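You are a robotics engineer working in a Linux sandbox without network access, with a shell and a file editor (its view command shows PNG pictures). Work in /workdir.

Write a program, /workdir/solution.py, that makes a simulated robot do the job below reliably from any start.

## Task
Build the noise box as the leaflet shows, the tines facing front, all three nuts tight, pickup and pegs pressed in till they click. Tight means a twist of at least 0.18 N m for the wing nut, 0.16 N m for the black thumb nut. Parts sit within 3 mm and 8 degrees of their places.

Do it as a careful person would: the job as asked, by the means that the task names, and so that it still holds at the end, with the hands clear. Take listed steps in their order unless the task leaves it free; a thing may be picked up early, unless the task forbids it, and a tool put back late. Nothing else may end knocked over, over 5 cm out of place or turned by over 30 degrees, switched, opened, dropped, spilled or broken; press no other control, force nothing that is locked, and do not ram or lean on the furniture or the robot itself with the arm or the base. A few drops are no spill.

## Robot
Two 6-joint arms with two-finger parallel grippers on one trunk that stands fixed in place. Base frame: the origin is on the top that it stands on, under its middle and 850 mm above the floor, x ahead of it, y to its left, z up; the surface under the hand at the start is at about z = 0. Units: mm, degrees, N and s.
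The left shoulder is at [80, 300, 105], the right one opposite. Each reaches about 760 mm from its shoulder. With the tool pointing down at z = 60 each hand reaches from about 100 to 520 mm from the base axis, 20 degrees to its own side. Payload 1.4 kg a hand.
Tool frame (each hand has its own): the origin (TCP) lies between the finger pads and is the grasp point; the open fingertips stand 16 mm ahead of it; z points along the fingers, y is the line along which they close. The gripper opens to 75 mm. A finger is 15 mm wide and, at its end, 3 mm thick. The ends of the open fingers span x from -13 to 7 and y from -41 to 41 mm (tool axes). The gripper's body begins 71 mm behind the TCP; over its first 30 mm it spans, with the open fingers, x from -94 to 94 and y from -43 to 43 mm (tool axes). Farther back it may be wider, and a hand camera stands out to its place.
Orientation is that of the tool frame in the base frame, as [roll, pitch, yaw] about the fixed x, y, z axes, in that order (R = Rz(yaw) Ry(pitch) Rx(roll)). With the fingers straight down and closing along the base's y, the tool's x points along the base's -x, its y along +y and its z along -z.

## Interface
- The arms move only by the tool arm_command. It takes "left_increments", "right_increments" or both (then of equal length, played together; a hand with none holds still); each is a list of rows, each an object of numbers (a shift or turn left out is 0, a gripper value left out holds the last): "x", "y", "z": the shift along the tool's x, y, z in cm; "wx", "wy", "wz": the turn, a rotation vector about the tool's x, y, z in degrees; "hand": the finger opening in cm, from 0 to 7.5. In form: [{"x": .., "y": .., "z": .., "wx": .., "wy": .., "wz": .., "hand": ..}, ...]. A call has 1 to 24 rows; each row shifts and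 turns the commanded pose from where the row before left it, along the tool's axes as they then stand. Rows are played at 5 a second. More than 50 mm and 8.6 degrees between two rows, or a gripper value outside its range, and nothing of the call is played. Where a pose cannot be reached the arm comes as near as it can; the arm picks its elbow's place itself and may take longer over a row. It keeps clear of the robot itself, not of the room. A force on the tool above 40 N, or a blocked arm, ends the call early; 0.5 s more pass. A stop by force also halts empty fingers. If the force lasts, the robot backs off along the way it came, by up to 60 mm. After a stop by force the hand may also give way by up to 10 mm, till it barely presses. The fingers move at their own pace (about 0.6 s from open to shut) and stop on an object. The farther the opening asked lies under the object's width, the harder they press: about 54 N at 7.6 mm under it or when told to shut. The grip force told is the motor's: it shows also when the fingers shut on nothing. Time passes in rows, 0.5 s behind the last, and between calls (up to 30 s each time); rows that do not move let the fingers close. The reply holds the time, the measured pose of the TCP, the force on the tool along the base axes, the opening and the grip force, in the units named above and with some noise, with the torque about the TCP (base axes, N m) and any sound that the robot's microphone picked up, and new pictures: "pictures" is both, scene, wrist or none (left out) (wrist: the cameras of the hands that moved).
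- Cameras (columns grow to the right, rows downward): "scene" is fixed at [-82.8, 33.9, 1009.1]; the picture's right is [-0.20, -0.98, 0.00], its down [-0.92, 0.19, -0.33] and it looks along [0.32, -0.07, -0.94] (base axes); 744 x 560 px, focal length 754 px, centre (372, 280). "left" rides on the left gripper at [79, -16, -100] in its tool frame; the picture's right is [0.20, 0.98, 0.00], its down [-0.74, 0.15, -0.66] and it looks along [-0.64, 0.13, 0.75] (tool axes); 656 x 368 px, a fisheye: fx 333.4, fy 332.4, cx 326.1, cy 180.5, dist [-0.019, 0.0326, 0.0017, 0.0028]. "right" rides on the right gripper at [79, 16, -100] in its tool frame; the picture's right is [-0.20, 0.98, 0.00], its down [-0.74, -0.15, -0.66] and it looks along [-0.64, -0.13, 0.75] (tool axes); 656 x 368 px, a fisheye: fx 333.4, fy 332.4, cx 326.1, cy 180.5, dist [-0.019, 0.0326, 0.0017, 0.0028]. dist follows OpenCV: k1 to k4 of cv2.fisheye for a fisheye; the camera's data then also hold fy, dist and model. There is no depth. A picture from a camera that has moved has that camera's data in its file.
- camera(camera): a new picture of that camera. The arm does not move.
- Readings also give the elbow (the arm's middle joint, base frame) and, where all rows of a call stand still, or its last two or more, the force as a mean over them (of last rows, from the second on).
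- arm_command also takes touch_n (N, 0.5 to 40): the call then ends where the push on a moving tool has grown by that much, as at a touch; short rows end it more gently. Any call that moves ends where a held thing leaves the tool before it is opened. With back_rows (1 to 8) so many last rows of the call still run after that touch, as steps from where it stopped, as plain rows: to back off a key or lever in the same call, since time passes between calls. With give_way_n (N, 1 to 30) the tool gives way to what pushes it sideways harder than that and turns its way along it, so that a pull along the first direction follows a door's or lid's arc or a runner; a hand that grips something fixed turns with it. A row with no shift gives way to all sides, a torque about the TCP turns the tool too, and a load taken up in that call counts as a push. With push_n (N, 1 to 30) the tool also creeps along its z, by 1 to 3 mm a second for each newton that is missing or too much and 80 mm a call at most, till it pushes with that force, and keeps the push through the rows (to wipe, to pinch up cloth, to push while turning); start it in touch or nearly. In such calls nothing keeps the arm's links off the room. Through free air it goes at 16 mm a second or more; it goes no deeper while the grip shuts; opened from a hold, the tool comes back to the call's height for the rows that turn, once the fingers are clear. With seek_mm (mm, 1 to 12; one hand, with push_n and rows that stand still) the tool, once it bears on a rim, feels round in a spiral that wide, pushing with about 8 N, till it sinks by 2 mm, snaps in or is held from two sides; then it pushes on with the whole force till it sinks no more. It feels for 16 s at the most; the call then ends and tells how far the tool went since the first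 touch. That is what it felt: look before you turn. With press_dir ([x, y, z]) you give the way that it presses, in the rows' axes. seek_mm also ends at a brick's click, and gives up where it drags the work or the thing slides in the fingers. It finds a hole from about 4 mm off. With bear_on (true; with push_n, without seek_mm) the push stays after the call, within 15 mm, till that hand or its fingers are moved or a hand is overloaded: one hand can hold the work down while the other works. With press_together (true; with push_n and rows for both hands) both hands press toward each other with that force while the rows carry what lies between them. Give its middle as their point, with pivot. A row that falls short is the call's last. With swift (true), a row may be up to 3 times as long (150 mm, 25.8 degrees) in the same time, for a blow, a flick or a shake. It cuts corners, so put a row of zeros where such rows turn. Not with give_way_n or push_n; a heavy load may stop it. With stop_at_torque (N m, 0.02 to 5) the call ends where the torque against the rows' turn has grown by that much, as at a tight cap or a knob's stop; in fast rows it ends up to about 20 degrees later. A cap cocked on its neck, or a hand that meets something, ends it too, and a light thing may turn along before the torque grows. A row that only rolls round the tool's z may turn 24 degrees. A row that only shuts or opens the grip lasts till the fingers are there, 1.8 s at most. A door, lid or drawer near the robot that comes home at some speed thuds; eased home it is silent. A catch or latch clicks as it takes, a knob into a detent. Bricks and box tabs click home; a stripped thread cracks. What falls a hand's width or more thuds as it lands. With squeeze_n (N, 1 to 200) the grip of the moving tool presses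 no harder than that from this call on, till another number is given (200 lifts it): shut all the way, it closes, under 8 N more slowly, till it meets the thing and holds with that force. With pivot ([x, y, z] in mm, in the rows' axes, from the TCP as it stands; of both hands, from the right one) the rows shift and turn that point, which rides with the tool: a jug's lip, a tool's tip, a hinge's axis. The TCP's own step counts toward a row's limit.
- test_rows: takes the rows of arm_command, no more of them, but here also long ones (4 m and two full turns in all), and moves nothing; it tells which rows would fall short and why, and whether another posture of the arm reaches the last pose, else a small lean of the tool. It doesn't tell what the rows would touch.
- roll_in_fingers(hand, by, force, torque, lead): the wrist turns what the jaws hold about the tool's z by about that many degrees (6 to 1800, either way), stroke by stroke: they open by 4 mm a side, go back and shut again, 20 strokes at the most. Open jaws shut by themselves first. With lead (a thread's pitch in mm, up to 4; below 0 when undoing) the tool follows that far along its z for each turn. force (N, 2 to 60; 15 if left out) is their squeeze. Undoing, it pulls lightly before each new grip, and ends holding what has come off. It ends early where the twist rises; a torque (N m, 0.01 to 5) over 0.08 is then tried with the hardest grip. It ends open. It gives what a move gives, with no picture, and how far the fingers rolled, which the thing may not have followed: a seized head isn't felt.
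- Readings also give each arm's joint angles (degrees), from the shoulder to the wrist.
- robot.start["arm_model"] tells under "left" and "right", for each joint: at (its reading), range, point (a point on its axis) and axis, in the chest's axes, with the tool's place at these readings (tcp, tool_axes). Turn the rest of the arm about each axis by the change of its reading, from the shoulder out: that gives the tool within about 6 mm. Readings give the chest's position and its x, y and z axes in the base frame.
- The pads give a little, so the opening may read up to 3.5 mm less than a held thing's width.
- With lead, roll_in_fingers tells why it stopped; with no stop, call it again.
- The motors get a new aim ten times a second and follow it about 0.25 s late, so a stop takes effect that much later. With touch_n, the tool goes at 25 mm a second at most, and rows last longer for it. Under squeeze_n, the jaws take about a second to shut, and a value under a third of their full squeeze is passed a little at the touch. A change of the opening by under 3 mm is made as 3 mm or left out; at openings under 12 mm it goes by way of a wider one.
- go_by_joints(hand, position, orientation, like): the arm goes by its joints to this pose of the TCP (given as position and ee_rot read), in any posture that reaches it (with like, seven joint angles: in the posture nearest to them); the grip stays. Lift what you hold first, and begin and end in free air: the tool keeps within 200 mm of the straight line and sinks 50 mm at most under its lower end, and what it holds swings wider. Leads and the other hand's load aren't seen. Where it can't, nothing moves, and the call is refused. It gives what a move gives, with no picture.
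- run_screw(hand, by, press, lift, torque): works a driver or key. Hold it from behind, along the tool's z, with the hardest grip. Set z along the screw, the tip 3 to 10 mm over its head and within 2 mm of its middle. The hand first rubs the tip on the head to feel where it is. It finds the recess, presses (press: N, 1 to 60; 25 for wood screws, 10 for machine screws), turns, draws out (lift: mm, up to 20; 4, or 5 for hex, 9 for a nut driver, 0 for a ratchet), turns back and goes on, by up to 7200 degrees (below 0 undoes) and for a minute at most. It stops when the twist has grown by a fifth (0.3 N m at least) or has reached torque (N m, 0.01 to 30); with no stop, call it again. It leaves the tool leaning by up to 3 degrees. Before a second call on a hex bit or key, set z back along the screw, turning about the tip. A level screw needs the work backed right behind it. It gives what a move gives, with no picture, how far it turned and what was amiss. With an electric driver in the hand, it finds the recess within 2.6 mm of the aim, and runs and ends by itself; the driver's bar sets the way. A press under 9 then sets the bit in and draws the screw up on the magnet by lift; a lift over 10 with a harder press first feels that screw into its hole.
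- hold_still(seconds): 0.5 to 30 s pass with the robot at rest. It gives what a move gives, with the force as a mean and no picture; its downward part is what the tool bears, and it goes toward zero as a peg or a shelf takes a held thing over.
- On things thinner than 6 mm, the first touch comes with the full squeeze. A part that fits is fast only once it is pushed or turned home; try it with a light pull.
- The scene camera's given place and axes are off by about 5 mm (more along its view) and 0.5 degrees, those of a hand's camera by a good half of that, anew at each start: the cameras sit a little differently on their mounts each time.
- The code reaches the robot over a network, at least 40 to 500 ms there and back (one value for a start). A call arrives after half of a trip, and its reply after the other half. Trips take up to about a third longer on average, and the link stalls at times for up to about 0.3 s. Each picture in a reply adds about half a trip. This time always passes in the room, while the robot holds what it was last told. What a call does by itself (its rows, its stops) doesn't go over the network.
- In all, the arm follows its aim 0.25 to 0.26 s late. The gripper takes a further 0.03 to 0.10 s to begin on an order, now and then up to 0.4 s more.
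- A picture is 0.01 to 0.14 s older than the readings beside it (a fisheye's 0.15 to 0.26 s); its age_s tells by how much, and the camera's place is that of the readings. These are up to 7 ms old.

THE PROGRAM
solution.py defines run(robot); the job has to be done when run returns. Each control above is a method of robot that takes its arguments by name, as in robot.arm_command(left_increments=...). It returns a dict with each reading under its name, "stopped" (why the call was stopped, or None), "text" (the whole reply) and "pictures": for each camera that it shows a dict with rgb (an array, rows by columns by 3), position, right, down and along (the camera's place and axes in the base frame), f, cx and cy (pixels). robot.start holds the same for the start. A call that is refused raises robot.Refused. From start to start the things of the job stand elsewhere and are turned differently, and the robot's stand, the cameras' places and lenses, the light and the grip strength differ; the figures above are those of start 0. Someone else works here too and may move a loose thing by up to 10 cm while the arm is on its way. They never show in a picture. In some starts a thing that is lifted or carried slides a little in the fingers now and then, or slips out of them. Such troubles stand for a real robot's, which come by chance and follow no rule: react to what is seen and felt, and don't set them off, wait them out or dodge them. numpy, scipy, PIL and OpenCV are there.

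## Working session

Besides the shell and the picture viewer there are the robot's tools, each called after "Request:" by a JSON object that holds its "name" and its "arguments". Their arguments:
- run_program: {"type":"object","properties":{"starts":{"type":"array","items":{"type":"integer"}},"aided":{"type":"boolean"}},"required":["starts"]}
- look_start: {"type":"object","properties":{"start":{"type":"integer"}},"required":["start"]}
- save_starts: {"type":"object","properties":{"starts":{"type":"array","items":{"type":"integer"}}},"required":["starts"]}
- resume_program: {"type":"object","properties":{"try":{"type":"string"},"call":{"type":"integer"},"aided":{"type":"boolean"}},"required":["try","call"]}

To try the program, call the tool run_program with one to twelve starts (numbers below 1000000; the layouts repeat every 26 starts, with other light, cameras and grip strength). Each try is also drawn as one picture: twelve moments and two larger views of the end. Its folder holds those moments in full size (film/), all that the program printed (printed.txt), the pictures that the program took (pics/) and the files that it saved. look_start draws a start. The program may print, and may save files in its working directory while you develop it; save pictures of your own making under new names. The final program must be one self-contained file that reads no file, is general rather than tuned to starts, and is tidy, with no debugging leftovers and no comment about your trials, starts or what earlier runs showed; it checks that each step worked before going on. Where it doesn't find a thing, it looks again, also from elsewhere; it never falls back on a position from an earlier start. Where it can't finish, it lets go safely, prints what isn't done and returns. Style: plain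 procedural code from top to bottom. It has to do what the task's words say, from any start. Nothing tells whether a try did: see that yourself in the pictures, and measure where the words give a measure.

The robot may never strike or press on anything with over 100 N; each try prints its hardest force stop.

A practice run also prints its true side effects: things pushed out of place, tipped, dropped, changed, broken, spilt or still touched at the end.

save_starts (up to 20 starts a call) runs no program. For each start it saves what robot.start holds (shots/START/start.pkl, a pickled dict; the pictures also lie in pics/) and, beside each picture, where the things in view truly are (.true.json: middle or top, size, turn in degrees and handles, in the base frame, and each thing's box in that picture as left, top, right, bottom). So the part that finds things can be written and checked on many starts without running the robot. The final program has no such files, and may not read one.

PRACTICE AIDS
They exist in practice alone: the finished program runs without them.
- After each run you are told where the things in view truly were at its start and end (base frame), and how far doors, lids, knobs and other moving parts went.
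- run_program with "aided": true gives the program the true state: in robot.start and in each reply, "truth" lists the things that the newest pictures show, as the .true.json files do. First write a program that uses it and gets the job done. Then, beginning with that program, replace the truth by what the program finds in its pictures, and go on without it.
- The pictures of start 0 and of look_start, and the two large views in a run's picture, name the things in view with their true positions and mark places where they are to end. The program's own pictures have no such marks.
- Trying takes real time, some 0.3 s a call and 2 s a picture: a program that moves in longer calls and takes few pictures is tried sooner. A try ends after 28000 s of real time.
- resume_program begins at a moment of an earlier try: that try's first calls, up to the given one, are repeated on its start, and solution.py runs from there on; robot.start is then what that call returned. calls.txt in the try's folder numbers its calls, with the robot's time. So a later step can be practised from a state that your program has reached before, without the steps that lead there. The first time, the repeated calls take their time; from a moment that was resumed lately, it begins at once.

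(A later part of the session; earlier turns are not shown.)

```bash
cd /workdir; cat src/j_steps.py
```

```text
# ---------------------------------------------------------------- looking around

LOOKOUTS = ((400, -290, 0), (200, -290, 0), (400, -90, 0), (100, -130, 0), (420, 100, 0), (250, 230, 0), (100, 120, 0))


def need(done, complaint):
    if not done:
        raise RuntimeError(complaint)


def park(hand):
    if np.abs(arms[hand]['q'] - PARKED).max() > 5:
        need(travel(hand, PARKED), f'the {hand} arm found no way to its rest')


def make_room(hand):
    park('left' if hand == 'right' else 'right')
    resume(hand)


def look_toward(target, eyes):
    """A picture of a point from a free hand, with a new eye that is added to the list. None if there is no such view."""
    for hand in sorted(SIDE, key=lambda hand: -SIDE[hand] * target[1]):
        if not arms[hand]['load']:
            make_room(hand)
            if travel(hand, viewpoint(hand, np.array(target, float), eyes)):
                set_fingers(hand, 75)
                picture = snap(hand)
                if 'box' in layout():
                    picture['box seen'] = see_box(picture)
                eyes.append(true_camera(hand)[:3, 3])
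                return picture
    return None


def calibrate(hand):
    """Shows the fingers and the box to a hand's camera from several places."""
    side, seen = SIDE[hand], 0
    for x, y, z, turn in ((-40, 30, 170, 0), (-90, 0, 150, 45), (-10, 50, 130, -45), (-70, 40, 115, 0)):
        tips = place(landmark('box'), (x * side, y, z))
        if travel(hand, raised(hand, tool_pose(tips, azimuth_of(hand, tips) + turn * side, 0), 0)):
            for opening in () if seen else (50, 75):
                set_fingers(hand, opening)
                see_fingers(snap(hand))
            picture = snap(hand)
            seen += bool(see(picture, 'box'))
            if seen > 1:
                notice(picture)
    need(seen > 1, f'the {hand} camera does not find the box')
    park(hand)


def search_box():
    eyes = []
    for count in range(4):
        picture = look_toward((250, 0, BOX_TOP), eyes) if count else snap('scene')
        if picture and find_box(picture):
            return
    need(False, 'the box is not found')


def crossing(eyes, points):
    """The point nearest to the lines of sight from some eyes to some points, and by how much they miss it."""
    across = [np.eye(3) - np.outer(line, line) / (line @ line) for line in np.subtract(points, eyes)]
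    point = np.linalg.solve(sum(across), sum(A @ eye for A, eye in zip(across, eyes)))
    return point, max(length(A @ (point - eye)) for A, eye in zip(across, eyes))


def locate_peg(name, eye):
    """Looks at a fallen peg from another side, since one picture leaves its height and its slope open."""
    ends, eyes, sightings = np.array([(0, 0, 17), (0, 0, PEG_LENGTHS[name] - 8)]), [eye], [(eye, things[name])]
    for _ in range(3):
        picture = look_toward(place(things[name], ends.mean(0)), eyes)
        T, worth = best_sighting(picture, name) if picture else (None, 0)
        if worth > 1.15 and not lies(T):
            return note_part(name, T)
        for eye, X in sightings if worth > 0.9 else ():
            (foot, a), (head, b) = (crossing((eye, eyes[-1]), (place(X, end), place(T, end))) for end in ends)
            x, y, z = head - foot
            if max(a, b) < 7 and abs(length(head - foot) - length(ends[1] - ends[0])) < 12 and length(eye - eyes[-1]) > 70:
                turn = rz(np.degrees(np.arctan2(y, x))) @ ry(np.degrees(np.arctan2(np.hypot(x, y), z)))
                return note_part(name, pose(turn, foot) @ shift(*-ends[0]))
        sightings += [(eyes[-1], T)] if worth > 0.9 else []


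def search(name):
    """Looks for a thing: where it was last, where the scene camera suspects it, and all over the table."""
    if name in (*things, *lost) and name in FALLS:
        fallen.add(name)
    name = 'stand' if name in racked else name
    if name in things:
        lost[name] = things.pop(name)
    eyes = {}
    for _ in range(3):
        last = [tuple(lost[name][:2, 3]) + (10,)] if name in lost else []
        for target in last + last + ['hint', *LOOKOUTS]:
            if target == 'hint':
                for hand in SIDE:
                    park(hand)
                hint = best_sighting(snap('scene'), name)[0]
                target = LOOKOUTS[0] if hint is None else tuple(hint[:3, 3])
            picture = look_toward(target, eyes.setdefault(target, []))
            if picture:
                notice(picture)
            if name in things:
                if name in SOCKETS and lies(things[name]):
                    locate_peg(name, eyes[target][-1])
                return
    need(False, f'the {name} is not found')


def survey():
    """Finds everything, and learns where the hands truly are."""
    picture = developed(session['robot'].start['pictures']['scene'], 'scene')
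    find_leaflet(picture)
    box_seen = find_box(picture)
    for hand in SIDE:
        resume(hand)
        back_off(hand)
        park(hand)
    if not box_seen:
        search_box()
    box_as_given = landmark('box')
    for hand in SIDE:
        calibrate(hand)
    if box_seen:
        session['scene'] = landmark('box') @ inverse(box_as_given) @ session['scene']
    for name in loose_things():
        if name not in things:
            search(name)


# ---------------------------------------------------------------- taking a part

def back_off(hand):
    follow(hand, [raised(hand, true_tool(hand), 15), raised(hand, true_tool(hand), 45)], 80)


def look_at_part(picture, name):
    """Measures the part that is the landmark. A peg that fits badly as it is believed to stand may lean in its hole."""
    before = copy.deepcopy(belief)
    seen = see(picture, name) or 0
    if name in SOCKETS and seen < (0.75 if 'peg' in name else 0.45) and not lies(things[name]):
        upright = dict(belief)
        belief.update(before)
        set_landmark('part', landmark('part'), (6, 6, 0.5, 4, 4, 0.01))
        leaning = see(picture, name) or 0
        if leaning < seen + 0.15:
            belief.update(upright)
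        seen = max(seen, leaning)
    things[name] = landmark('part')
    return seen


def hover_over(name):
    """Brings the best hand over a part, following it if it has been moved; gives the plan for its grip."""
    for _ in range(6):
        plan = name in things and plan_grip(name)
        if not plan:
            search(name)
            plan = plan_grip(name)
        need(plan, f'there is no room to take the {name}')
        hand, expected = plan['hand'], things[name]
        make_room(hand)
        session['trying'] = hand, expected @ plan['grip']
        set_fingers(hand, plan['opening'])
        height = max(head_room(name, plan['grip']) + 22, 55)
        need(travel(hand, raised(hand, expected @ plan['grip'], height)), f'there is no way to the {name}')
        picture = snap(hand)
        see_box(picture)
        notice(picture)
        moved = gap(expected, things[name])
        if length(moved[:3]) < 12 and length(moved[3:]) < 12:
            lean = (3 if name in SOCKETS else 1) if lies(expected) else 0.01
            set_landmark('part', things[name], (3, 3, 2 if on_axis(name, expected) else max(lean, 0.5), lean, lean,
                                                3 if name in PERIODS or lies(expected) else 0.01))
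            if not look_at_part(picture, name):
                session['tried'].append(session.pop('trying'))
                search(name)
            elif not lies(expected) or size_of(gap(expected @ plan['grip'], things[name] @ plan['grip']) / ROUGH) < 1.5:
                return plan
    need(False, f'the {name} is not seen clearly')


def take(name):
    """Shuts the fingers on a part; gives the hand."""
    plan = hover_over(name)
    hand, grip = plan['hand'], plan['grip']

    def look():
        picture = snap(hand)
        see_box(picture)
        need(look_at_part(picture, name), f'the {name} is no longer in its place')
    above = shift(0, 0, head_room(name, grip))
    need(follow(hand, [joints_for(hand, above @ things[name] @ grip)], 80), f'the way to the {name} is blocked')
    look()
    settle(hand, above @ things[name] @ grip, ROUGH, TIPS[:3, 3], 4)
    need(glide(hand, shift(0, 0, 2) @ things[name] @ grip), f'the way to the {name} is blocked')
    for _ in range(3):
        look()
        if size_of(miss(hand, things[name] @ grip, TIPS[:3, 3]) / GRASP) < 1.3:
            break
        settle(hand, things[name] @ grip, GRASP, TIPS[:3, 3], 6)
    need(size_of(miss(hand, things[name] @ grip, TIPS[:3, 3]) / GRASP) < 3, f'the fingers do not get round the {name}')
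    need(abs(set_fingers(hand, 0) + 1.2 - plan['width']) < 3, f'the fingers missed the {name}')
    picture = snap(hand)
    see_box(picture)
    origin = things.pop(name)
    offset = untwist(inverse(true_tool(hand) @ TIPS) @ origin @ grip @ TIPS) * (1, 0, 1, 0, 1, 0)
    arms[hand]['load'] = {'name': name, 'pose': TIPS @ twist(offset) @ inverse(grip @ TIPS), 'turn': 0, 'share': 0,
                          'origin': origin, 'fits': plan['fits'], 'clicks': session['clicks']}
    racked.discard(name)
    lost.pop(name, None)
    see_load(picture, (0.7, 0.3, 0.3, 0.5, 1, 0.5))
    return hand


def holds(hand):
    return arms[hand]['opening'] > 2


def look_at_load(hand, spread=(0.2, 0.1, 0.1, 0.2, 0.4, 0.2)):
    name = arms[hand]['load']['name']
    need(holds(hand), f'the {name} has slipped out')
    picture = snap(hand)
    box_seen = see_box(picture)
    need(see_load(picture, spread), f'the {name} is not seen in the fingers')
    return box_seen


def lift(hand):
    """Raises the held part clear of the ground, or of its bolt, unless it is so already."""
    load = arms[hand]['load']
    name, T = load['name'], true_tool(hand) @ load['pose']
    height = entry_height(name) + 11 - off_seat(hand)[1] if on_axis(name, T) else load['origin'][2, 3] + 24 - T[2, 3]
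    if height > 6:
        need(glide(hand, shift(0, 0, height) @ true_tool(hand)), f'the {name} cannot be lifted')


def set_aside(hand):
    """Sets the held part down in the open."""
    load = arms[hand]['load']
    name = load['name']
    lift(hand)
    see_load(snap(hand), (0.5, 0.1, 0.5, 0.2, 1, 0.2))
    T = plan_release(hand)
    need(T is not None and travel(hand, raised(hand, T, 35)), f'the {name} cannot be set down')
    see_box(snap(hand))
    glide(hand, shift(0, 0, 10) @ T)
    settle(hand, shift(0, 0, 8) @ T, (4, 4, 1.5, 2, 2, 4), TIPS[:3, 3], 5)
    dip(hand, 10)
    lost[name], arms[hand]['load'] = true_tool(hand) @ load['pose'], None
    set_fingers(hand, min(arms[hand]['opening'] + 15, 75))
    back_off(hand)


def fetch(name):
    """Takes a part so that it can be fitted, and gives the hand. A fallen part may have to be set right first."""
    for _ in range(5):
        hand = take(name)
        if arms[hand]['load']['fits']:
            return hand
        set_aside(hand)
    need(False, f'the {name} does not come upright')


# ---------------------------------------------------------------- fitting a part

ROUGH = np.array([3, 3, 6, 3, 3, 5])
GRASP = np.array([0.8, 0.8, 0.8, 1.3, 1.3, 1.6])
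FINE = np.array([0.4, 0.4, 1.0, 1.2, 1.2, 1.2])


def tool_over_seat(hand, height):
    load = arms[hand]['load']
    return seat_pose(load['name'], height) @ pose(rz(load['turn'])) @ inverse(load['pose'])


def load_in_box(hand):
    return inverse(landmark('box')) @ true_tool(hand) @ arms[hand]['load']['pose']


def off_seat(hand):
    """How far the held part is beside its seat, and how far over it."""
    name = arms[hand]['load']['name']
    hole = (0, 0, CROWNS.get(name, 0))
    offset = place(load_in_box(hand), hole) - hole - SEATS[name]
    return length(offset[:2]), offset[2]


def look_at_seat(hand):
    need(look_at_load(hand), 'the box is not seen')


def line_up(hand, entry, height, slack, aside):
    """Holds the part that high over its entry, where a dip will bring it onto it."""
    load = arms[hand]['load']
    tolerance = slack * FINE * (1, 1, 1, 1, 1, 0.6 if load['name'] in ('bridge', 'comb') else 4)
    for count in range(5):
        q = joints_for(hand, tool_over_seat(hand, entry - 1.5) @ shift(*aside, 0))
        need(q is not None, f'the place of the {load["name"]} is out of reach')
        T, hole = true_tool(hand, q - shoulder_step(hand, q, height + 1.5)), place(load['pose'], (0, 0, CROWNS.get(load['name'], 0)))
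        if size_of(miss(hand, T, hole) / tolerance) < 1.2 + 0.1 * count:
            return
        settle(hand, T, tolerance, hole, 8)
        look_at_seat(hand)


def is_threaded(hand):
    """Whether the held part is on its bolt or in its hole."""
    name, (beside, over) = arms[hand]['load']['name'], off_seat(hand)
    slack, depth = (2.2, 2) if 'nut' in name else (4.5, 5 if name in SOCKETS else 3.5)
    return beside < slack and -5 < over < entry_height(name) - CROWNS.get(name, 0) - depth


def press(hand, force, lean=0):
    """Pushes the held part toward its seat, leaning it by that much about the line along which the fingers close."""
    foot = arms[hand]['load']['pose'][:3, 3]
    bear_down(hand, tool_over_seat(hand, 0) @ pose(ry(lean), foot) @ shift(*-foot), foot, force)
    box_may_slide(0.5)
    look_at_seat(hand)


def feel_height(hand, height):
    """Corrects the held part's distance from the camera, which pictures tell badly, by the height at which it has landed."""
    load, (beside, over) = arms[hand]['load'], off_seat(hand)
    if beside < 6 and abs(over - height) < 5:
        sight = load['pose'][:3, 3] - camera_seat(hand)[:3, 3]
        load['pose'] = shift(*(0.8 * sight * (height - over) / (true_tool(hand)[2, :3] @ sight))) @ load['pose']


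def probe(hand, entry, aside):
    """Lowers the held part on its entry, that far aside, as far as it goes."""
    line_up(hand, entry, 7, 3, aside)
    line_up(hand, entry, 4, 1, aside)
    dip(hand, off_seat(hand)[1] - entry + 10)
    box_may_slide(0.3)
    look_at_seat(hand)


def draw_back(hand, entry):
    dip(hand, off_seat(hand)[1] - entry - 7)
    look_at_seat(hand)


def thread_on(hand):
    """Brings the held part onto its bolt or into its hole. A nut first feels for the bolt's tip with its rim."""
    load, turn = arms[hand]['load'], plan_turn(hand)
    name, crown = load['name'], CROWNS.get(load['name'], 0)
    need(turn is not None, f'the {name} cannot be fitted as it is held')
    load['turn'], entry = turn, entry_height(name) - crown
    session['trying'] = hand, tool_over_seat(hand, 0)
    need(travel(hand, raised(hand, tool_over_seat(hand, entry + crown + 12), 0)), f'the {name} did not get to its place')
    look_at_seat(hand)
    if crown:
        glide(hand, tool_over_seat(hand, entry + 10), 30)
        look_at_seat(hand)
    if 'nut' in name:
        probe(hand, entry, (0, 4.3))
        feel_height(hand, entry - 1)
        draw_back(hand, entry)
    for aside in ((0, 0), (0, 0), (0, 0), (1.3, 0), (-1.3, 0), (0, 0.8), (0, -0.8)):
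        probe(hand, entry, aside)
        if name in SOCKETS and not is_threaded(hand) and off_seat(hand)[0] < 2.5:
            press(hand, 9)
        if is_threaded(hand):
            return
        if 'nut' not in name:
            feel_height(hand, entry - 1)
        draw_back(hand, entry)
    need(False, f'the {name} does not go on')


def let_go(hand, opening):
    name = arms[hand]['load']['name']
    mounted[name], arms[hand]['load'] = upright_on_seat(name, load_in_box(hand)), None
    set_fingers(hand, opening)


def look_at_mounted(hand, name, height, turn):
    picture = snap(hand)
    box_may_slide(0.5)
    see_box(picture)
    return see_mounted(picture, name, height, turn if name in PERIODS else 0)


def is_down(name):
    return mounted[name][2, 3] < SEATS[name][2] + 3.5


def press_home(hand):
    """Pushes the held part down till it clicks: harder and harder, and rocking it in case it is wedged."""
    load = arms[hand]['load']
    for force, lean in ((12, 0), (20, 0), (26, 0), (26, 4), (26, -4), (32, 0), (26, 8), (26, -8), (37, 0)):
        if session['clicks'] == load['clicks']:
            beside, over = off_seat(hand)
            need(beside < 5 and over > -5, f'the {load["name"]} has left its hole')
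            press(hand, force, lean)
    need(session['clicks'] > load['clicks'], f'the {load["name"]} does not click')
    clicked.add(load['name'])


def set_down(hand):
    """Lowers the held part along its bolt or into its hole, and leaves it on its seat."""
    name = arms[hand]['load']['name']
    if name in PRESSED:
        press_home(hand)
    for depth in () if name in PRESSED else (3, 7, 12):
        glide(hand, tool_over_seat(hand, -depth), 30)
        box_may_slide(1)
        look_at_seat(hand)
        if off_seat(hand)[1] < 2:
            break
    let_go(hand, min(GRIPS[name][1] + 12, 75))
    back_off(hand)
    need(look_at_mounted(hand, name, 5, 3), f'the {name} is not seen on its seat')
    need(is_down(name), f'the {name} is not down on its seat')


# ---------------------------------------------------------------- screwing a nut down

def swing(hand, T, name, angles, rise=0):
    """Joint angles for the tool at pose T, turned about a nut's bolt by each angle, as far as the arm gets."""
    axis, path = seat_pose(name), []
    for angle in angles:
        q = joints_for(hand, axis @ pose(rz(angle), (0, 0, rise)) @ inverse(axis) @ T)
        if q is None or abs(q[5]) > 110 or (path and abs(q[5] - path[-1][5]) > 30):
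            break
        path.append(q)
    return path


def twist_of(hand):
    return session['reply'][hand + '_wrist_torque'][2]


def turn_nut(hand, name):
    """Turns the gripped nut as far as the wrist goes, or till it is tight. Gives the angle and whether it is tight."""
    start, tight = true_tool(hand), False
    if not (follow(hand, swing(hand, start, name, range(-6, -200, -6), -6), 200, stop_at_torque=0.12) and twist_of(hand) < 0.2):
        for q in swing(hand, true_tool(hand), name, range(-6, -200, -6), -8):
            play(hand, [q + REST] * 3)
            tight = twist_of(hand) > (0.42 if 'wing' in name else 0.34)
            if tight or not holds(hand):
                break
    return (yaw_of(start) - yaw_of(true_tool(hand)) + 30) % 360 - 30, tight


def nut_grip(name, heading):
    return landmark('box') @ mounted[name] @ tool_pose(GRIPS[name][0], heading, 0)


def nut_opening(name):
    return 48 if 'wing' in name else 40


def grip_nut_anew(hand, name):
    """Takes the nut with the hand and from the side that leave the longest stroke; gives that hand."""
    _, side, heading = max((len(swing(side, nut_grip(name, heading), name, range(0, -200, -10))) + 3 * (side == hand), side, heading)
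                           for side in SIDE for heading in ((0, 180) if 'wing' in name else range(0, 360, 20)))
    back = swing(side, nut_grip(name, heading), name, range(0, -200, -10), 8)
    need(back, f'the {name} is out of reach')
    apart = [np.abs(q - arms[side]['q']).max() for q in back]
    if min(apart) < 25:
        follow(side, back[np.argmin(apart)::-1] + swing(side, nut_grip(name, heading), name, [0], 2), 200)
    else:
        back_off(hand)
        make_room(side)
        set_fingers(side, nut_opening(name))
        need(travel(side, raised(side, nut_grip(name, heading), 30)), f'there is no way to the {name}')
        look_at_mounted(side, name, 2, 12)
        glide(side, shift(0, 0, 3) @ nut_grip(name, heading))
    need(look_at_mounted(side, name, 2, 12) or look_at_mounted(side, name, 6, 90), f'the {name} is not seen on its bolt')
    settle(side, nut_grip(name, heading), (1, 1, 1, 1.5, 1.5, 4), TIPS[:3, 3], 6)
    need(abs(set_fingers(side, 0) + 1.2 - GRIPS[name][1]) < 3, f'the fingers missed the {name}')
    return side


def start_nut(hand):
    """Gives the held nut its first turn on the bolt, and leaves it there."""
    name = arms[hand]['load']['name']
    turn_nut(hand, name)
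    let_go(hand, nut_opening(name))


def screw_down(hand, name):
    """Screws a nut down on its bolt, stroke by stroke, till it is tight."""
    for _ in range(2 * int(entry_height(name)) + 12):
        hand = grip_nut_anew(hand, name)
        angle, tight = turn_nut(hand, name)
        set_fingers(hand, nut_opening(name))
        mounted[name] = mounted[name] @ pose(rz(-angle), (0, 0, -angle / 360))
        if tight:
            back_off(hand)
            need(look_at_mounted(hand, name, 2, 40), f'the {name} is not seen on its seat')
            need(is_down(name), f'the {name} binds before it is down')
            return
    need(False, f'the {name} does not get tight')
```

```bash
cd /workdir; cat src/k_run.py src/h_finding.py src/i_seeing.py
```

```text
# ---------------------------------------------------------------- the job

ATTEMPTS = 8


def check_seat(name):
    """Looks whether a part that is in no hand is on its seat, and if so, how far down."""
    mounted.setdefault(name, shift(*SEATS[name]))
    eyes = []
    for _ in range(2):
        picture = look_toward(seat_pose(name)[:3, 3], eyes)
        if picture and picture['box seen'] and see_mounted(picture, name, 8, 90 if 'wing' in name else 0):
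            if not ('nut' in name or name in clicked or (name not in PRESSED and is_down(name))):
                things[name] = landmark('box') @ mounted.pop(name)
            return
    if name not in clicked:
        lost.setdefault(name, landmark('box') @ mounted.pop(name))


def mount(name):
    """Puts a part in its place, from whatever state an earlier attempt has left."""
    hand = next((hand for hand in SIDE if arms[hand]['load']), None)
    if hand is None and name not in things:
        check_seat(name)
    if name not in mounted:
        if hand is None or not is_threaded(hand):
            hand = hand or fetch(name)
            lift(hand)
            look_at_load(hand)
            thread_on(hand)
        (start_nut if 'nut' in name else set_down)(hand)
    if 'nut' in name:
        screw_down(hand or 'right', name)


def recover(name, count):
    """Brings the hands into the open after a failed step; a part that is still held is let go at every other count."""
    if 'trying' in session:
        session['tried'].append(session.pop('trying'))
    for hand, arm in arms.items():
        resume(hand)
        if arm['load'] and not holds(hand):
            lost[name], arm['load'] = true_tool(hand) @ arm['load']['pose'], None
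        if arm['load'] and count % 2 == 0 and is_threaded(hand):
            let_go(hand, arm['opening'] + 12)
        if arm['load'] and (count % (4 if name in SOCKETS else 2) == 0 or not arm['load']['fits']):
            set_aside(hand)
        if not arm['load'] and np.abs(arm['q'] - PARKED).max() > 5:
            set_fingers(hand, max(arm['opening'], GRIPS[name][1] + 12 if name in GRIPS else 75))
            back_off(hand)
            travel(hand, PARKED)


def attempt(name):
    """Does a step, with several attempts; tells whether it is done."""
    session['tried'] = []
    for count in range(ATTEMPTS):
        try:
            if count:
                recover(name, count)
            survey() if name == 'survey' else mount(name)
            return True
        except (RuntimeError, session['robot'].Refused) as trouble:
            print(f'{name}: {trouble}')
    return False


def withdraw(name):
    """Puts down what is still held and brings both hands to rest."""
    for _ in range(3):
        try:
            return recover(name, 0)
        except (RuntimeError, session['robot'].Refused) as trouble:
            print(f'{name}: {trouble}')


def run(robot):
    begin(robot)
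    steps = ['survey', *SEATS]
    while steps and attempt(steps[0]):
        steps.pop(0)
    withdraw(steps[0] if steps else 'end')
    print('Not done: ' + ', '.join(steps) if steps else 'The noise box is built.')
# ---------------------------------------------------------------- finding things

def camera_pose(picture):
    return session['scene'] if picture['camera'] == 'scene' else true_camera(picture['camera'])


def in_the_way(picture, name):
    """The shapes that may hide a thing in a picture, with their poses in the camera's frame."""
    view, hand = inverse(camera_pose(picture)), picture['camera']
    blockers = [(SHAPES[other], view @ T) for other, T in layout().items() if other != name]
    if hand in SIDE:
        seat, load = inverse(camera_seat(hand)), arms[hand]['load']
        blockers.append((gripper_shape(arms[hand]['opening']), seat))
        if load and load['name'] != name:
            blockers.append((SHAPES[load['name']], seat @ load['pose']))
    return blockers


def developed(picture, camera):
    """Prepares a picture, with the table's tint in it; where too little of the table shows, the last one holds."""
    picture = dict(prepare(picture), camera=camera)
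    points = place(inverse(camera_pose(picture)), list(itertools.product(range(80, 450, 12), range(-380, 300, 12), [0])))
    points = points[in_frame(picture, project(picture, points)) & (points[:, 2] > 0)]
    for shape, X in in_the_way(picture, None):
        points = points[~hidden(shape['planes'], inverse(X)[:3, 3], place(inverse(X), points), 3)]
    tints = picture['tints'][tuple(project(picture, points).astype(int).T[::-1])]
    tints = tints[length(tints[:, :2] - GREY[:2]) < 0.15]
    if len(tints) > 60:
        session['table', camera] = np.median(tints, 0)
    return dict(picture, table=session.get(('table', camera), GREY))


def snap(camera):
    return developed(session['robot'].camera(camera=camera)['pictures'][camera], camera)


def merit(picture, name, found):
    """How well a fitted shape agrees with a picture, by its edges and its colours, from 0 to 2."""
    edge = found['edge']
    if found['share'] == 0:
        return 0.0
    return found['share'] + contrast(paint(picture, PAINTS[name]), edge['pixels'][None], edge, 2.5)[0]


def peg_merit(picture, name, found):
    """The merit of a peg, chiefly that of its worse end. A coil has no colour, and is known by its ridges."""
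    edge, top = found['edge'], PEG_LENGTHS[name]
    ends = [edge['points'][:, 2] < 24.5, edge['points'][:, 2] > (24.5 if 'spring' in name else top - 17)]
    axis = project(picture, place(found['pose'], np.linspace((0, 0, 26), (0, 0, top - 4), top - 29)))
    if min(end.sum() for end in ends) < 10 or length(axis[-1] - axis[0]) < 0.7 * len(axis):
        return 0.0
    foot, head = ({key: edge[key][end] for key in ('pixels', 'normals', 'painted', 'found')} for end in ends)
    worths = [merit(picture, name, {'edge': end, 'share': end['found'].mean()}) for end in (foot, head)]
    if 'spring' in name:
        ridges = np.abs(np.diff(sample(picture['tints'][..., 2], axis + np.array([(0, 0), (2, 2), (2, -2)])[:, None]), 2))
        worths[1] += min(np.percentile(ridges.mean(0), 25) / 0.035, 0.8)
    return 0.7 * min(worths) + 0.3 * max(worths)


def sight(picture, name, T, span, turn):
    """Looks for a thing within a span and a turn from pose T. Gives its pose, its merit and how much of it shows."""
    shape, mask, view = SHAPES[name], paint(picture, PAINTS[name]), inverse(camera_pose(picture))
    middle = shape['solids'][0].mean(0)
    pixel, size = length(place(view, T[:3, 3])) / picture['f'], length((shape['points'] - middle) @ T[:2, :3].T).max()
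    blockers, grid = in_the_way(picture, name), np.inf
    while grid > 1.5 * pixel:
        grid = max(span / 9, 1.5 * pixel)
        step = min(np.degrees(2.5 * grid / size), 20)
        turns = np.arange(-int(turn / step), int(turn / step) + 1) * step
        starts = [view @ pose(rz(angle) @ T[:3, :3], place(T, middle)) @ shift(*-middle) for angle in turns]
        T = inverse(view) @ scan(picture, shape, starts, view[:3, :2].T, span, blockers if len(starts) < 8 else (), mask)
        span, turn = 2 * grid, min(turn, step)
    lean = 4 if lies(T) and name in SOCKETS else 0.5
    axes = block_diag(T[:3, :3], T[:3, :3]).T * (3, 3, 2.5, lean, lean, 3 if turn else 0.1)
    found = fit(picture, shape, view @ T, axes @ axes.T, blockers, (4, 2.5, 2))
    seen = inverse(view) @ found['pose']
    eye, direction = inverse(view)[:3, 3], place(seen, middle) - inverse(view)[:3, 3]
    T = pose(rz(gap(T, seen)[5]) @ T[:3, :3], T[:3, 3])
    T[:3, 3] += eye + direction * (place(T, middle)[2] - eye[2]) / direction[2] - place(T, middle)
    return T, (peg_merit if name in SOCKETS else merit)(picture, name, found), found['edge']['shown']


def blobs(picture, colour):
    """The patches of a colour in a picture: their directions in the base frame, and their solid angles."""
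    mask = cv2.morphologyEx((paint(picture, (colour,)) > 0.5).astype(np.uint8), cv2.MORPH_OPEN, np.ones((2, 2)))
    _, _, stats, middles = cv2.connectedComponentsWithStats(mask)
    return zip(rays(picture, middles[1:]) @ camera_pose(picture)[:3, :3].T, stats[1:, 4] / picture['f'] ** 2)


def over(name, point, margin=0):
    """Whether a point is over the box or the stand."""
    half = SHAPES[name]['solids'][0].max(0)[:2]
    return name in layout() and (np.abs(place(inverse(layout()[name]), point)[:2]) < half + margin).all()


def rests(name):
    """The poses in which a thing may rest over the origin, each with the height of its ground."""
    if name in ('box', 'stand'):
        return [(shift(0, 0, BOX_TOP * (name == 'box')), 0)]
    turns = [np.eye(3)] * (name not in SOCKETS) + FALLS.get(name, []) * (name in fallen)
    return [(pose(R, (0, 0, ground - (SHAPES[name]['points'] @ R[2]).min())), ground)
            for R in turns for ground in (0, STAND_TOP, BOX_TOP)]


def candidates(picture, name):
    """Poses, on the table, the stand or the box, at which a thing would cover a patch of its colour."""
    camera, corners, colour = camera_pose(picture), SHAPES[name]['solids'][0], PAINTS[name][0]
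    taken = [place(T, solid.mean(0)) - camera[:3, 3] for other, T in layout().items() for solid in SHAPES[other]['solids']
             if other != name and other in SEATS and colour in PAINTS[other]]
    poses = [things['stand'] @ shift(*STAND_HOLES[name], 6)] if name in SOCKETS and 'stand' in things else []
    for (direction, solid_angle), (rest, ground) in itertools.product(blobs(picture, colour), rests(name)):
        middle = place(rest, corners.mean(0))
        spot = camera[:3, 3] + direction * (middle[2] - camera[2, 3]) / min(direction[2], -0.2)
        if direction[2] > -0.2 or not (20 < spot[0] < 640 and -450 < spot[1] < 350):
            continue
        if {0: name in SEATS and spot[2] < BOX_TOP and over('box', spot), STAND_TOP: not over('stand', spot, 30 * (name in SOCKETS)),
                BOX_TOP: not over('box', spot, 20 * (name in SOCKETS))}[ground]:
            continue
        T = shift(*(spot - middle)) @ rest
        area = cv2.contourArea(cv2.convexHull(project(picture, place(inverse(camera) @ T, corners)).astype(np.float32)))
        if 0.25 < solid_angle * picture['f'] ** 2 / (area + 1) < (3.5 if 'wing' in name else 1.6) and area > 20:
            poses += [T] if all(length(np.cross(direction, other)) > 8 for other in taken) else []
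    return poses


def shaded(picture):
    """The picture with its brightness measured against the shade around each pixel."""
    levels = np.clip((picture['tints'][..., 2] - picture['table'][2]) * 100 + 100, 40, 100).astype(np.uint8)
    return dict(picture, paints={}, table=picture['table'] + (cv2.medianBlur(levels, 61)[..., None] / 100 - 1) * (0, 0, 1))


def best_sighting(picture, name):
    """The pose at which a picture most likely shows a thing, and its merit."""
    size, best = length(SHAPES[name]['points'][:, :2]).max(), (None, 0)
    for view in [picture] + ([shaded(picture)] if PAINTS[name][0] in ('white', 'black') else []):
        for T in candidates(view, name):
            if outline(view, SHAPES[name], inverse(camera_pose(view)) @ T, in_the_way(view, name))['shown'] > 0.3:
                turn = 180 if T[2, 2] > -0.9 and lies(T) else PERIODS.get(name, 0) / 2
                T, worth, shown = sight(view, name, T, 3 + 0.4 * size, turn)
                if worth > best[1] and shown > (0.4 if name == 'box' else 0.65):
                    best = T, worth
    return best


def find_box(picture):
    """Takes note of the box, with its sockets and bolts the right way round; tells whether it shows."""
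    T, worth = best_sighting(picture, 'box')
    if worth > 0.8:
        both = [sight(picture, 'box', T @ pose(rz(turn)), 4, 1) for turn in (0, 180)]
        set_landmark('box', max(both, key=lambda found: found[1] - 0.03 * found[0][1, 0])[0], (9, 9, 0.01, 0.01, 0.01, 1.5))
    return worth > 0.8


def find_leaflet(picture):
    """The leaflet leans against the wall ahead."""
    found = [sight(picture, 'leaflet', pose(rz(-90), (500, y, 0)), 80, 5) for y in (-150, 0, 150)]
    things['leaflet'] = max(found, key=lambda found: found[1])[0]


def alike(name, T):
    """Of the poses in which a thing looks as it does at T, the one that is turned least from the last one known."""
    last = things.get(name, lost.get(name))
    if last is None or lies(T) or lies(last):
        return T
    turn = yaw_of(T) - yaw_of(last)
    return T @ pose(rz(wrap(turn, PERIODS.get(name, 1e-3)) - turn))


def note_stand(picture, T):
    """Takes note of the stand and its pegs, whose heads tell which way round it is."""
    def heads_seen(S):
        heads = {name: place(inverse(camera_pose(picture)) @ S, (*STAND_HOLES[name], PEG_LENGTHS[name] - 2)) for name in racked}
        return sum(sample(paint(picture, PAINTS[name][:1]), project(picture, head[None, None]))[0, 0]
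                   for name, head in heads.items() if 'peg' in name)
    lead = heads_seen(T) - heads_seen(T @ pose(rz(180)))
    if abs(lead) > 1.5 or 'stand' in (*things, *lost):
        things['stand'] = T @ pose(rz(180)) if lead < -1.5 else T
        things.update({name: things['stand'] @ shift(*STAND_HOLES[name], 6) for name in racked})


def note_part(name, T):
    things[name] = alike(name, T)
    (racked.add if name in SOCKETS and not lies(T) else racked.discard)(name)


def on_axis(name, T):
    """Whether a part at pose T is right over its seat, or on it."""
    return name in SEATS and not lies(T) and length(T[:2, 3] - seat_pose(name)[:2, 3]) < 5


def loose_things():
    held = [arm['load']['name'] for arm in arms.values() if arm['load']]
    return [name for name in ('stand', *SEATS) if name not in (*mounted, *(racked - fallen), *held)
            and not (name in things and (lies(things[name]) or on_axis(name, things[name])))]


def notice(picture):
    """Takes note of the leaflet and of the loose things that a hand's picture shows."""
    T, worth, shown = sight(picture, 'leaflet', things['leaflet'], 30, 3)
    if worth > 1.3 and shown > 0.3:
        things['leaflet'] = T
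    for name in sorted(loose_things(), key=lambda name: name in things):
        T, worth = best_sighting(picture, name)
        if worth > (1.15 if name in fallen else 1.4):
            far = length(T[:3, 3] - camera_pose(picture)[:3, 3]) > 380
            if far and name in things and length(T[:3, 3] - things[name][:3, 3]) < 25:
                continue
            if name == 'stand':
                note_stand(picture, alike(name, T))
            else:
                note_part(name, T)


# ---------------------------------------------------------------- measuring with the hands' cameras

def convinces(picture, name, found):
    if name == 'box':
        return found['share'] > 0.6
    return found['share'] > 0.65 or found['share'] > 0.45 and merit(picture, name, found) > 0.9


def see_fingers(picture):
    """Learns from the fingers' edges how the camera sits on the hand."""
    hand = picture['camera']
    shape, seat = finger_edges(arms[hand]['opening']), SLOT[hand][10:16]

    def predict(mean):
        return inverse(camera_seat(hand, mean))
    X, H = slopes(predict, belief['mean'], seat)
    X = scan(picture, shape, [shift(0, 0, depth) @ X for depth in (-8, -4, 0, 4, 8)], X[:3, :2].T, 6)
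    found = fit(picture, shape, X, H @ belief['cov'] @ H.T + np.diag([1, 1, 1, 0.1, 0.1, 0.1]) ** 2)
    if found['share'] > 0.6:
        learn(predict, seat, found)
    return found['share'] > 0.6


def see(picture, name):
    """Finds the box, or the part that is the landmark, near where it is expected, and learns from it.

    Gives the share of its edges that were found: 0 if it is not there, None if too little of it would show."""
    hand, slot = picture['camera'], 'box' if name == 'box' else 'part'
    shape, blockers, indices = SHAPES[name], in_the_way(picture, name), np.r_[SLOT[hand], SLOT[slot]]

    def predict(mean):
        return inverse(true_camera(hand, mean)) @ landmark(slot, mean)
    X, H = slopes(predict, belief['mean'], indices)
    doubt = H @ belief['cov'] @ H.T
    spread, reaches = np.sqrt(np.diag(doubt)), (6, 4, 2.5, 2)
    unsure = spread[:3].max() > 1.5
    if len(outline(picture, shape, X, blockers)['points']) < (20 if slot == 'part' else 110 if unsure else 60):
        return None
    if unsure or slot == 'part':
        turns = np.arange(-2, 3) * spread[5] if spread[5] > 1 else [0]
        depths = (0, -15, 15) if spread[2] > 6 and slot == 'box' else [0]
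        leans = np.arange(-3, 4) * 3.5 if spread[3:5].max() > 3 and slot == 'part' else [0]
        X = scan(picture, shape, [X @ twist(np.r_[0, 0, step]) for step in itertools.product(depths, leans, leans, turns)],
                 true_camera(hand)[:2, :3], min(3 * spread[:2].max() + 3, 60), blockers, paint(picture, PAINTS[name]))
        reaches = (12, 9) + reaches if spread[:3].max() > 3 and slot == 'box' else reaches
    found = fit(picture, shape, X, 4 * doubt + np.diag([0.5, 0.5, 0.5, 0.2, 0.2, 0.2]) ** 2, blockers, reaches)
    if not convinces(picture, name, found):
        return 0
    error = np.diag((0.1, 0.1, 0.15, 0.05, 0.05, 0.05)) ** 2
    if slot == 'part':
        size = length(shape['points'] - shape['points'].mean(0)).mean()
        error = doubt_about(shift(*GRIPS[name][0]), (0.15, 0.15, 0.15, 40 / size, 40 / size, 0.5))
        depth = (inverse(X)[:3, 3] - GRIPS[name][0]) * 0.3 / size
        error[:3, :3] += np.outer(depth, depth)
    found['information'] = np.linalg.solve(np.eye(6) + found['information'] @ error, found['information'])
    learn(predict, indices, found)
    return found['share']


def box_may_slide(spread):
    k = SLOT['box']
    belief['cov'][k, k] += np.square([spread, spread, 0, 0, 0, spread / 3])


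def see_box(picture):
    """Keeps track of the box, also if it has slid."""
    seen, cov = see(picture, 'box'), belief['cov'].copy()
    for spread in (3, 12):
        if seen == 0:
            box_may_slide(spread)
            seen = see(picture, 'box')
    if not seen:
        belief['cov'] = cov
    return seen


def see_load(picture, spread):
    """Finds the held part anew. It is off by this spread (tool axes, at the fingertips), or more if it has slid."""
    load, seat = arms[picture['camera']]['load'], camera_seat(picture['camera'])
    name, tips = load['name'], inverse(load['pose']) @ TIPS
    shape, blockers, X = SHAPES[name], in_the_way(picture, name), inverse(seat) @ load['pose']
    found = fit(picture, shape, X, doubt_about(tips, spread), blockers)
    starts = [X @ tips @ pose(ry(turn)) @ inverse(tips) for turn in range(-24, 25, 3)]
    start = scan(picture, shape, starts, seat[[0, 2], :3], 12, blockers, paint(picture, PAINTS[name]))
    slid = fit(picture, shape, start, doubt_about(tips, (1.5, 0.3, 1.5, 1, 4, 1)), blockers)
    strain = np.abs(untwist(inverse(X @ tips) @ found['pose'] @ tips) / spread).max()
    doubtful = strain > 5 or found['share'] < 0.8 * load['share']
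    gain = ((slid['edge']['found'] - 1 / 3).sum() - (found['edge']['found'] - 1 / 3).sum()) / max(len(found['edge']['found']), 20)
    if (doubtful and gain > 0.02 or 'peg' in name and gain > 0.1
            or gain > -0.03 and merit(picture, name, slid) > merit(picture, name, found) + 0.5):
        found = slid
    if found['share'] < 0.45 or merit(picture, name, found) < 0.5:
        return False
    load.update(pose=seat @ found['pose'], share=max(found['share'], 0.95 * load['share']))
    return True


def see_mounted(picture, name, height, turn):
    """Finds a part on its bolt or in its hole anew; it may be off by that height and turn."""
    box, shape, blockers = inverse(camera_pose(picture)) @ landmark('box'), SHAPES[name], in_the_way(picture, name)
    turns = np.arange(-int(turn / 4), int(turn / 4) + 1) * 4
    leans = (0, -3, 3, -6, 6) if name in SOCKETS and name not in clicked else (0,)
    starts = [box @ mounted[name] @ twist(np.r_[0, 0, step]) for step in itertools.product(range(-height, height + 1), leans, leans, turns)]
    start = scan(picture, shape, starts, box[:3, :2].T, 0, blockers, paint(picture, PAINTS[name]))
    doubt = np.diag([0.2, 0.2, 1, 0.4 * len(leans), 0.4 * len(leans), min(turn, 3) + 0.01]) ** 2
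    found, other = (fit(picture, shape, X, doubt, blockers, (4, 2.5, 2)) for X in (box @ mounted[name], start))
    if other['share'] + merit(picture, name, other) / 2 > found['share'] + merit(picture, name, found) / 2 + 0.05:
        found = other
    X = upright_on_seat(name, inverse(box) @ found['pose'])
    if not convinces(picture, name, found) or X[2, 3] < SEATS[name][2] - 4:
        return False
    mounted[name] = X
    return True


def upright_on_seat(name, X):
    return pose(rz(yaw_of(X)), (*SEATS[name][:2], X[2, 3]))
```

```bash
cd /workdir/dev; cat lg.sh; cat exp14.py; cat exp12.py; cat exp13.py; cat dbg.py
```

```text
#!/bin/bash
# lg.sh run from to [all]
awk -v a=$2 -v b=$3 '{n=substr($1,2)+0} n>=a && n<=b' /workdir/runs/$1/log.txt | if [ -z "$4" ]; then grep -v "see box 0\.[0-9]\|notice $"; else cat; fi | sed 's/  */ /g; s/ [0-9]*s\]/]/; s/ open [0-9.]* F/ F/; s/True/T/; s/-0\.0/0/g; s/\b0\.0\b/0/g' | cut -c1-150
"""recovers the dropped parts"""
from dbg import *
def rescue(R, names):
    for name in names:
        t0, n0 = session['reply']['time_s'], R.n
        try:
            if name in SOCKETS or name == 'black sleeve': ok = lib.attempt(name)
            else:
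                m0 = lib.mount
                def mount_(name):
                    hand = lib.fetch(name); lib.lift(hand); lib.look_at_load(hand); lib.set_aside(hand); things[name] = lost.pop(name); lib.park(hand)
                lib.mount = mount_
                try: ok = lib.attempt(name)
                finally: lib.mount = m0
            if not ok: lib.withdraw(name)
        except Exception: traceback.print_exc(file=sys.stdout); return
        print('==', name, ok, f'calls {n0}-{R.n}', round(session['reply']['time_s'] - t0), 's'); save('after ' + name)
def resumed(run, n, names=None, attempts=3):
    def go(robot):
        R = hook(robot); restore(R, run, n); lib.ATTEMPTS = attempts
        rescue(R, names or list(lost))
    return go
from dbg import *
import builtins
def run(robot):
    R = hook(robot); lib.ATTEMPTS = 4
    a0 = lib.attempt
    def attempt_(name):
        if name != 'survey': save('before ' + name)
        return a0(name)
    lib.attempt = attempt_
    try: lib.run(R)
    except Exception: traceback.print_exc(file=sys.stdout)
    print('calls', R.n, 'time', session['reply']['time_s'])
"""drops parts and takes pictures of them"""
from dbg import *
import os, re
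def throw(hand, name, rng):
    T0 = true_tool(hand)
    if name in SLIM:
        d = lib.seat_pose(name)[:3, 3] - T0[:3, 3]; d[2] = 0; d = rz(rng.uniform(-50, 50)) @ d / length(d)
        up = rng.uniform(4, 11) + 3 * (name in SOCKETS); step = rng.uniform(6, 13)
        path = [joints_for(hand, shift(*(d * step * k + (0, 0, up * k))) @ T0) for k in range(1, 7)]
        path = [q + REST for q in path if q is not None] or [arms[hand]['aim']]
    else:
        best = None
        for a in (110, -110, 95, -95, 80, -80, 65, -65, 50, -50):
            for spin in (0, 45, -45, 90, -90):
                q = joints_for(hand, shift(0, 0, 55) @ pose(rz(spin) @ T0[:3, :3] @ ry(a), T0[:3, 3]))
                if q is not None and best is None and lib.clearance(hand, q, lib.carried_balls(hand), lib.obstacles(hand)) > 10 and place(true_tool(hand, q), lib.hand_balls(hand, 30)[:, :3])[:, 2].min() > 35 and lib.route(hand, q): best = q
        if best is not None: lib.travel(hand, best)
        path = [arms[hand]['aim']] * 3
    rows, last = [], arms[hand]['aim']
    for q in path:
        s = untwist(inverse(link_poses(hand, last)[-1]) @ link_poses(hand, q)[-1]) / (10, 10, 10, 1, 1, 1); last = q
        rows.append(dict(zip(('x', 'y', 'z', 'wx', 'wy', 'wz'), s.tolist())))
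    rows[min(2, len(rows) - 1)]['hand'] = min(GRIPS[name][1] + 25, 75) / 10
    lib.note(session['robot'].arm_command(**{hand + '_increments': rows + [{}] * 3})); lib.resume(hand)
    lost[name], arms[hand]['load'] = true_tool(hand) @ arms[hand]['load']['pose'], None
    lib.back_off(hand); lib.park(hand)
def run(robot):
    start = int(re.findall(r'\d+', os.getcwd())[-1]); rng = np.random.default_rng(start)
    R = hook(robot); begin(R); lib.survey()
    flat = ['large bell', 'small bell', 'pickup', 'bridge', 'thumb nut', 'comb']
    pegs = list(SOCKETS)
    names = [('left wing nut', 'right wing nut')[start % 2], flat[start % 6], ('black sleeve', 'white sleeve')[start // 2 % 2], pegs[start % 6], pegs[(start + 3) % 6]]
    for name in names:
        try:
            hand = lib.take(name); lib.lift(hand); lib.look_at_load(hand); throw(hand, name, rng)
            save('dropped ' + name)
            for choice in range(2):
                target = lost[name][:3, 3] * (1, 1, 0)
                picture = lib.look_toward(target, choice)
                if picture:
                    lib.see_box(picture); R.mark('view', name=name, C=camera_pose(picture), seat=camera_seat(picture['camera']), layout=layout(), opening=arms[picture['camera']]['opening'])
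            for h in SIDE: lib.park(h)
        except RuntimeError as e: print(name, e); lib.recover(name, False)
    for t in truth_now(R):
        if t.get('tilt'): print(t['name'], t['centre'], t['tilt'], end='; ')
"""wraps lib functions for logging"""
from tru import *
from rec import Rec
import sys, time, traceback
LOG = {}
def log(*a):
    print(f"[{LOG['R'].n} {session['reply']['time_s']:.0f}s]", *a, file=LOG['f']); LOG['f'].flush()
def wrap_fn(name, after):
    f = getattr(lib, name)
    def g(*a, **k):
        n = LOG['R'].n; r = f(*a, **k); after(r, LOG['R'].n - n, *a, **k); return r
    setattr(lib, name, g)
def fmt(v): return '[' + ' '.join(f'{x:.1f}' for x in np.ravel(v)) + ']'
def pose_txt(T): return f'{fmt(T[:3, 3])} t{np.degrees(np.arccos(np.clip(T[2, 2], -1, 1))):.0f} h{np.degrees(np.arctan2(T[1, 2], T[0, 2])):.0f}'
def hook(robot):
    R = Rec(robot); LOG.update(R=R, f=open('log.txt', 'w'), fits=open('fits.pkl', 'wb'), last=None, quiet=False)
    def a_fit(r, n, picture, shape, X, doubt, blockers=(), reaches=None):
        name = next((k for k, s in SHAPES.items() if s is shape), 'fingers'); h = picture['camera']
        r['count'] = int(r['edge'].get('found', np.zeros(1)).sum()); r['merit'] = lib.merit(picture, name, r) if name in PAINTS else 0
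        LOG['last'] = (r, untwist(inverse(X) @ r['pose'])); r['start'] = X; LOG['both'] = LOG.get('both', [])[-1:] + [LOG['last']]
        if LOG['quiet'] and r['merit'] < 1.2: return
        pickle.dump(dict(name=name, n=R.n, cam=h, pose=r['pose'], start=X, share=r['share'], merit=r['merit'], pixels=r['edge']['pixels'].astype(np.float32), found=r['edge'].get('found'), k=LOG.get('k' + str(h), 0), quiet=LOG['quiet'],
                         C=camera_pose(picture), seat=camera_seat(h) if h in SIDE else None, opening=arms[h]['opening'] if h in SIDE else None, held=bool(h in SIDE and arms[h]['load']), layout=None if LOG['quiet'] else layout()), LOG['fits']); LOG['fits'].flush()
    wrap_fn('fit', a_fit)
    f0 = lib.sight
    def sight_(*a):
        LOG['quiet'] = True; r = f0(*a); LOG['quiet'] = False; LOG['last'] = None; return r
    lib.sight = sight_
    n0 = lib.notice
    def notice_(p):
        old = dict(things); n0(p)
        log('  notice', '; '.join(f"{k} {pose_txt(T)}" + (f" moved {length(T[:3, 3] - old[k][:3, 3]):.0f}" if k in old else ' new') for k, T in things.items() if k not in racked and (k not in old or length(T[:3, 3] - old[k][:3, 3]) > 6)))
    lib.notice = notice_
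    def a_snap(r, n, cam): LOG['k' + cam] = LOG.get('k' + cam, 0) + 1; LOG['last'] = None
    wrap_fn('snap', a_snap)
    def q(F): return f"{F['share']:.2f}/{F['merit']:.2f} {F['count']}"
    def a_see(r, n, picture, name, *a, **k):
        if LOG['last']: F, d = LOG['last']; log('  see', name, f'{r or 0:.1f}', q(F), fmt(d))
        LOG['last'] = None
    wrap_fn('see', a_see)
    def a_load(r, n, picture, *a, **k):
        hand = picture['camera']; L = arms[hand]['load']; X = lib.load_in_box(hand); (F, d), (G, e) = LOG['both'][-2:]
        took = r and np.allclose(L['pose'], camera_seat(hand) @ G['pose'])
        log('  load', r, q(F), fmt(d), f"SLID {q(G)} {fmt(untwist(inverse(F['start']) @ G['pose']))}" if took or not r else '', 'rel', fmt(untwist(inverse(shift(*SEATS[L['name']]) @ pose(rz(L['turn']))) @ X)), 'open', arms[hand]['opening'], 'F', fmt(session['reply'][hand + '_wrist_force']))
    wrap_fn('see_load', a_load)
    def a_mounted(r, n, picture, name, *a, **k):
        F, d = LOG['last']; log('  mounted', name, r, q(F), 'z', f'{mounted[name][2, 3] - SEATS[name][2]:.1f} yaw {yaw_of(mounted[name]):.0f}')
    wrap_fn('see_mounted', a_mounted)
    wrap_fn('turn_nut', lambda r, n, hand, name: log(' turned', hand, f'{r[0]:.0f}', r[1], n, 'Tz', session['reply'][hand + '_wrist_torque'][2], 'box', fmt(belief['mean'][SLOT['box']])))
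    wrap_fn('settle', lambda r, n, hand, T, tol, point=(0, 0, 0), *a, **k: log(' settle', r, n, fmt(miss(hand, T, point))))
    def a_bear(r, n, hand, T, point, force): log(' bear', force, r, fmt(miss(hand, T, point)), 'F', fmt(session['reply'][hand + '_wrist_force']))
    wrap_fn('bear_down', a_bear)
    wrap_fn('feel_height', lambda r, n, hand, h: log(' felt', fmt(lib.off_seat(hand))))
    wrap_fn('plan_turn', lambda r, n, hand: log(' turn', r))
    wrap_fn('dip', lambda r, n, hand, d: log(' dip', f'{d:.1f}', r))
    wrap_fn('glide', lambda r, n, hand, T, *a, **k: log(' glide', r, fmt(miss(hand, T, (0, 0, 0)))))
    wrap_fn('travel', lambda r, n, hand, q, *a, **k: log(' travel', hand, r, fmt(true_tool(hand)[:3, 3])))
    wrap_fn('plan_grip', lambda r, n, name, *a, **k: log('PLAN', name, r and (r['hand'], 'tilt %.0f' % np.degrees(np.arcsin(-r['grip'][2, 0]))), *(['fallen', pose_txt(things[name]), 'fits', r and r['fits'], r and 'world %.0f' % np.degrees(np.arcsin(-(things[name] @ r['grip'])[2, 0])), r and r['width']] if lib.lies(things[name]) else [])))
    wrap_fn('plan_release', lambda r, n, hand: log('RELEASE', r is not None and (pose_txt(r @ arms[hand]['load']['pose']), 'world %.0f' % np.degrees(np.arctan2(-r[2, 0], -r[2, 2])), 'low %.0f' % place(r @ arms[hand]['load']['pose'], SHAPES[arms[hand]['load']['name']]['points'])[:, 2].min())))
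    wrap_fn('locate_peg', lambda r, n, name, eye: log('LOCATED', pose_txt(things[name]), n))
    nd = lib.need
    def need_(done, c):
        if not done: log('TROUBLE', c)
        nd(done, c)
    lib.need = need_
    def a_note(r, n, reply):
        for l in reply.get('text', '').split('\n'):
            if 'heard' in l: log('SOUND', l, 'F', fmt(reply['left_wrist_force']), fmt(reply['right_wrist_force']))
        if reply.get('stopped'): log('STOP', reply['stopped'][:90])
    wrap_fn('note', a_note)
    return R


def truth_now(robot):
    return robot.camera(camera='scene').get('truth')
def save(tag=''):
    pickle.dump((belief, arms, things, mounted, {k: v for k, v in session.items() if k not in ('robot', 'reply')}, racked, clicked, lost, fallen), open(f'state{LOG["R"].n + LOG.get("base", 0)}.pkl', 'wb')); log('STATE', LOG['R'].n + LOG.get('base', 0), tag)
def restore(R, run, n):
    import glob
    S = pickle.load(open(glob.glob(f'/workdir/runs/{run}*/state{n}.pkl')[0], 'rb'))
    for d, s in zip((belief, arms, things, mounted, session), S): d.update(s)
    from rec import records, full
    R.start = dict(R.start, pictures=full(records(glob.glob(f'/workdir/runs/0*_start' + run.split('start')[1] + '/pics/000_scene.png')[0].split('/')[3])[0][2])['pictures'])
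    racked.intersection_update(S[5]); clicked.update(S[6] if len(S) > 6 else ()); lost.update(S[7] if len(S) > 7 else {}); fallen.update(S[8] if len(S) > 8 else ()); session.update(robot=R, reply=dict(R.start, time_s=R.start.get('time_s', 0))); LOG['base'] = n
```

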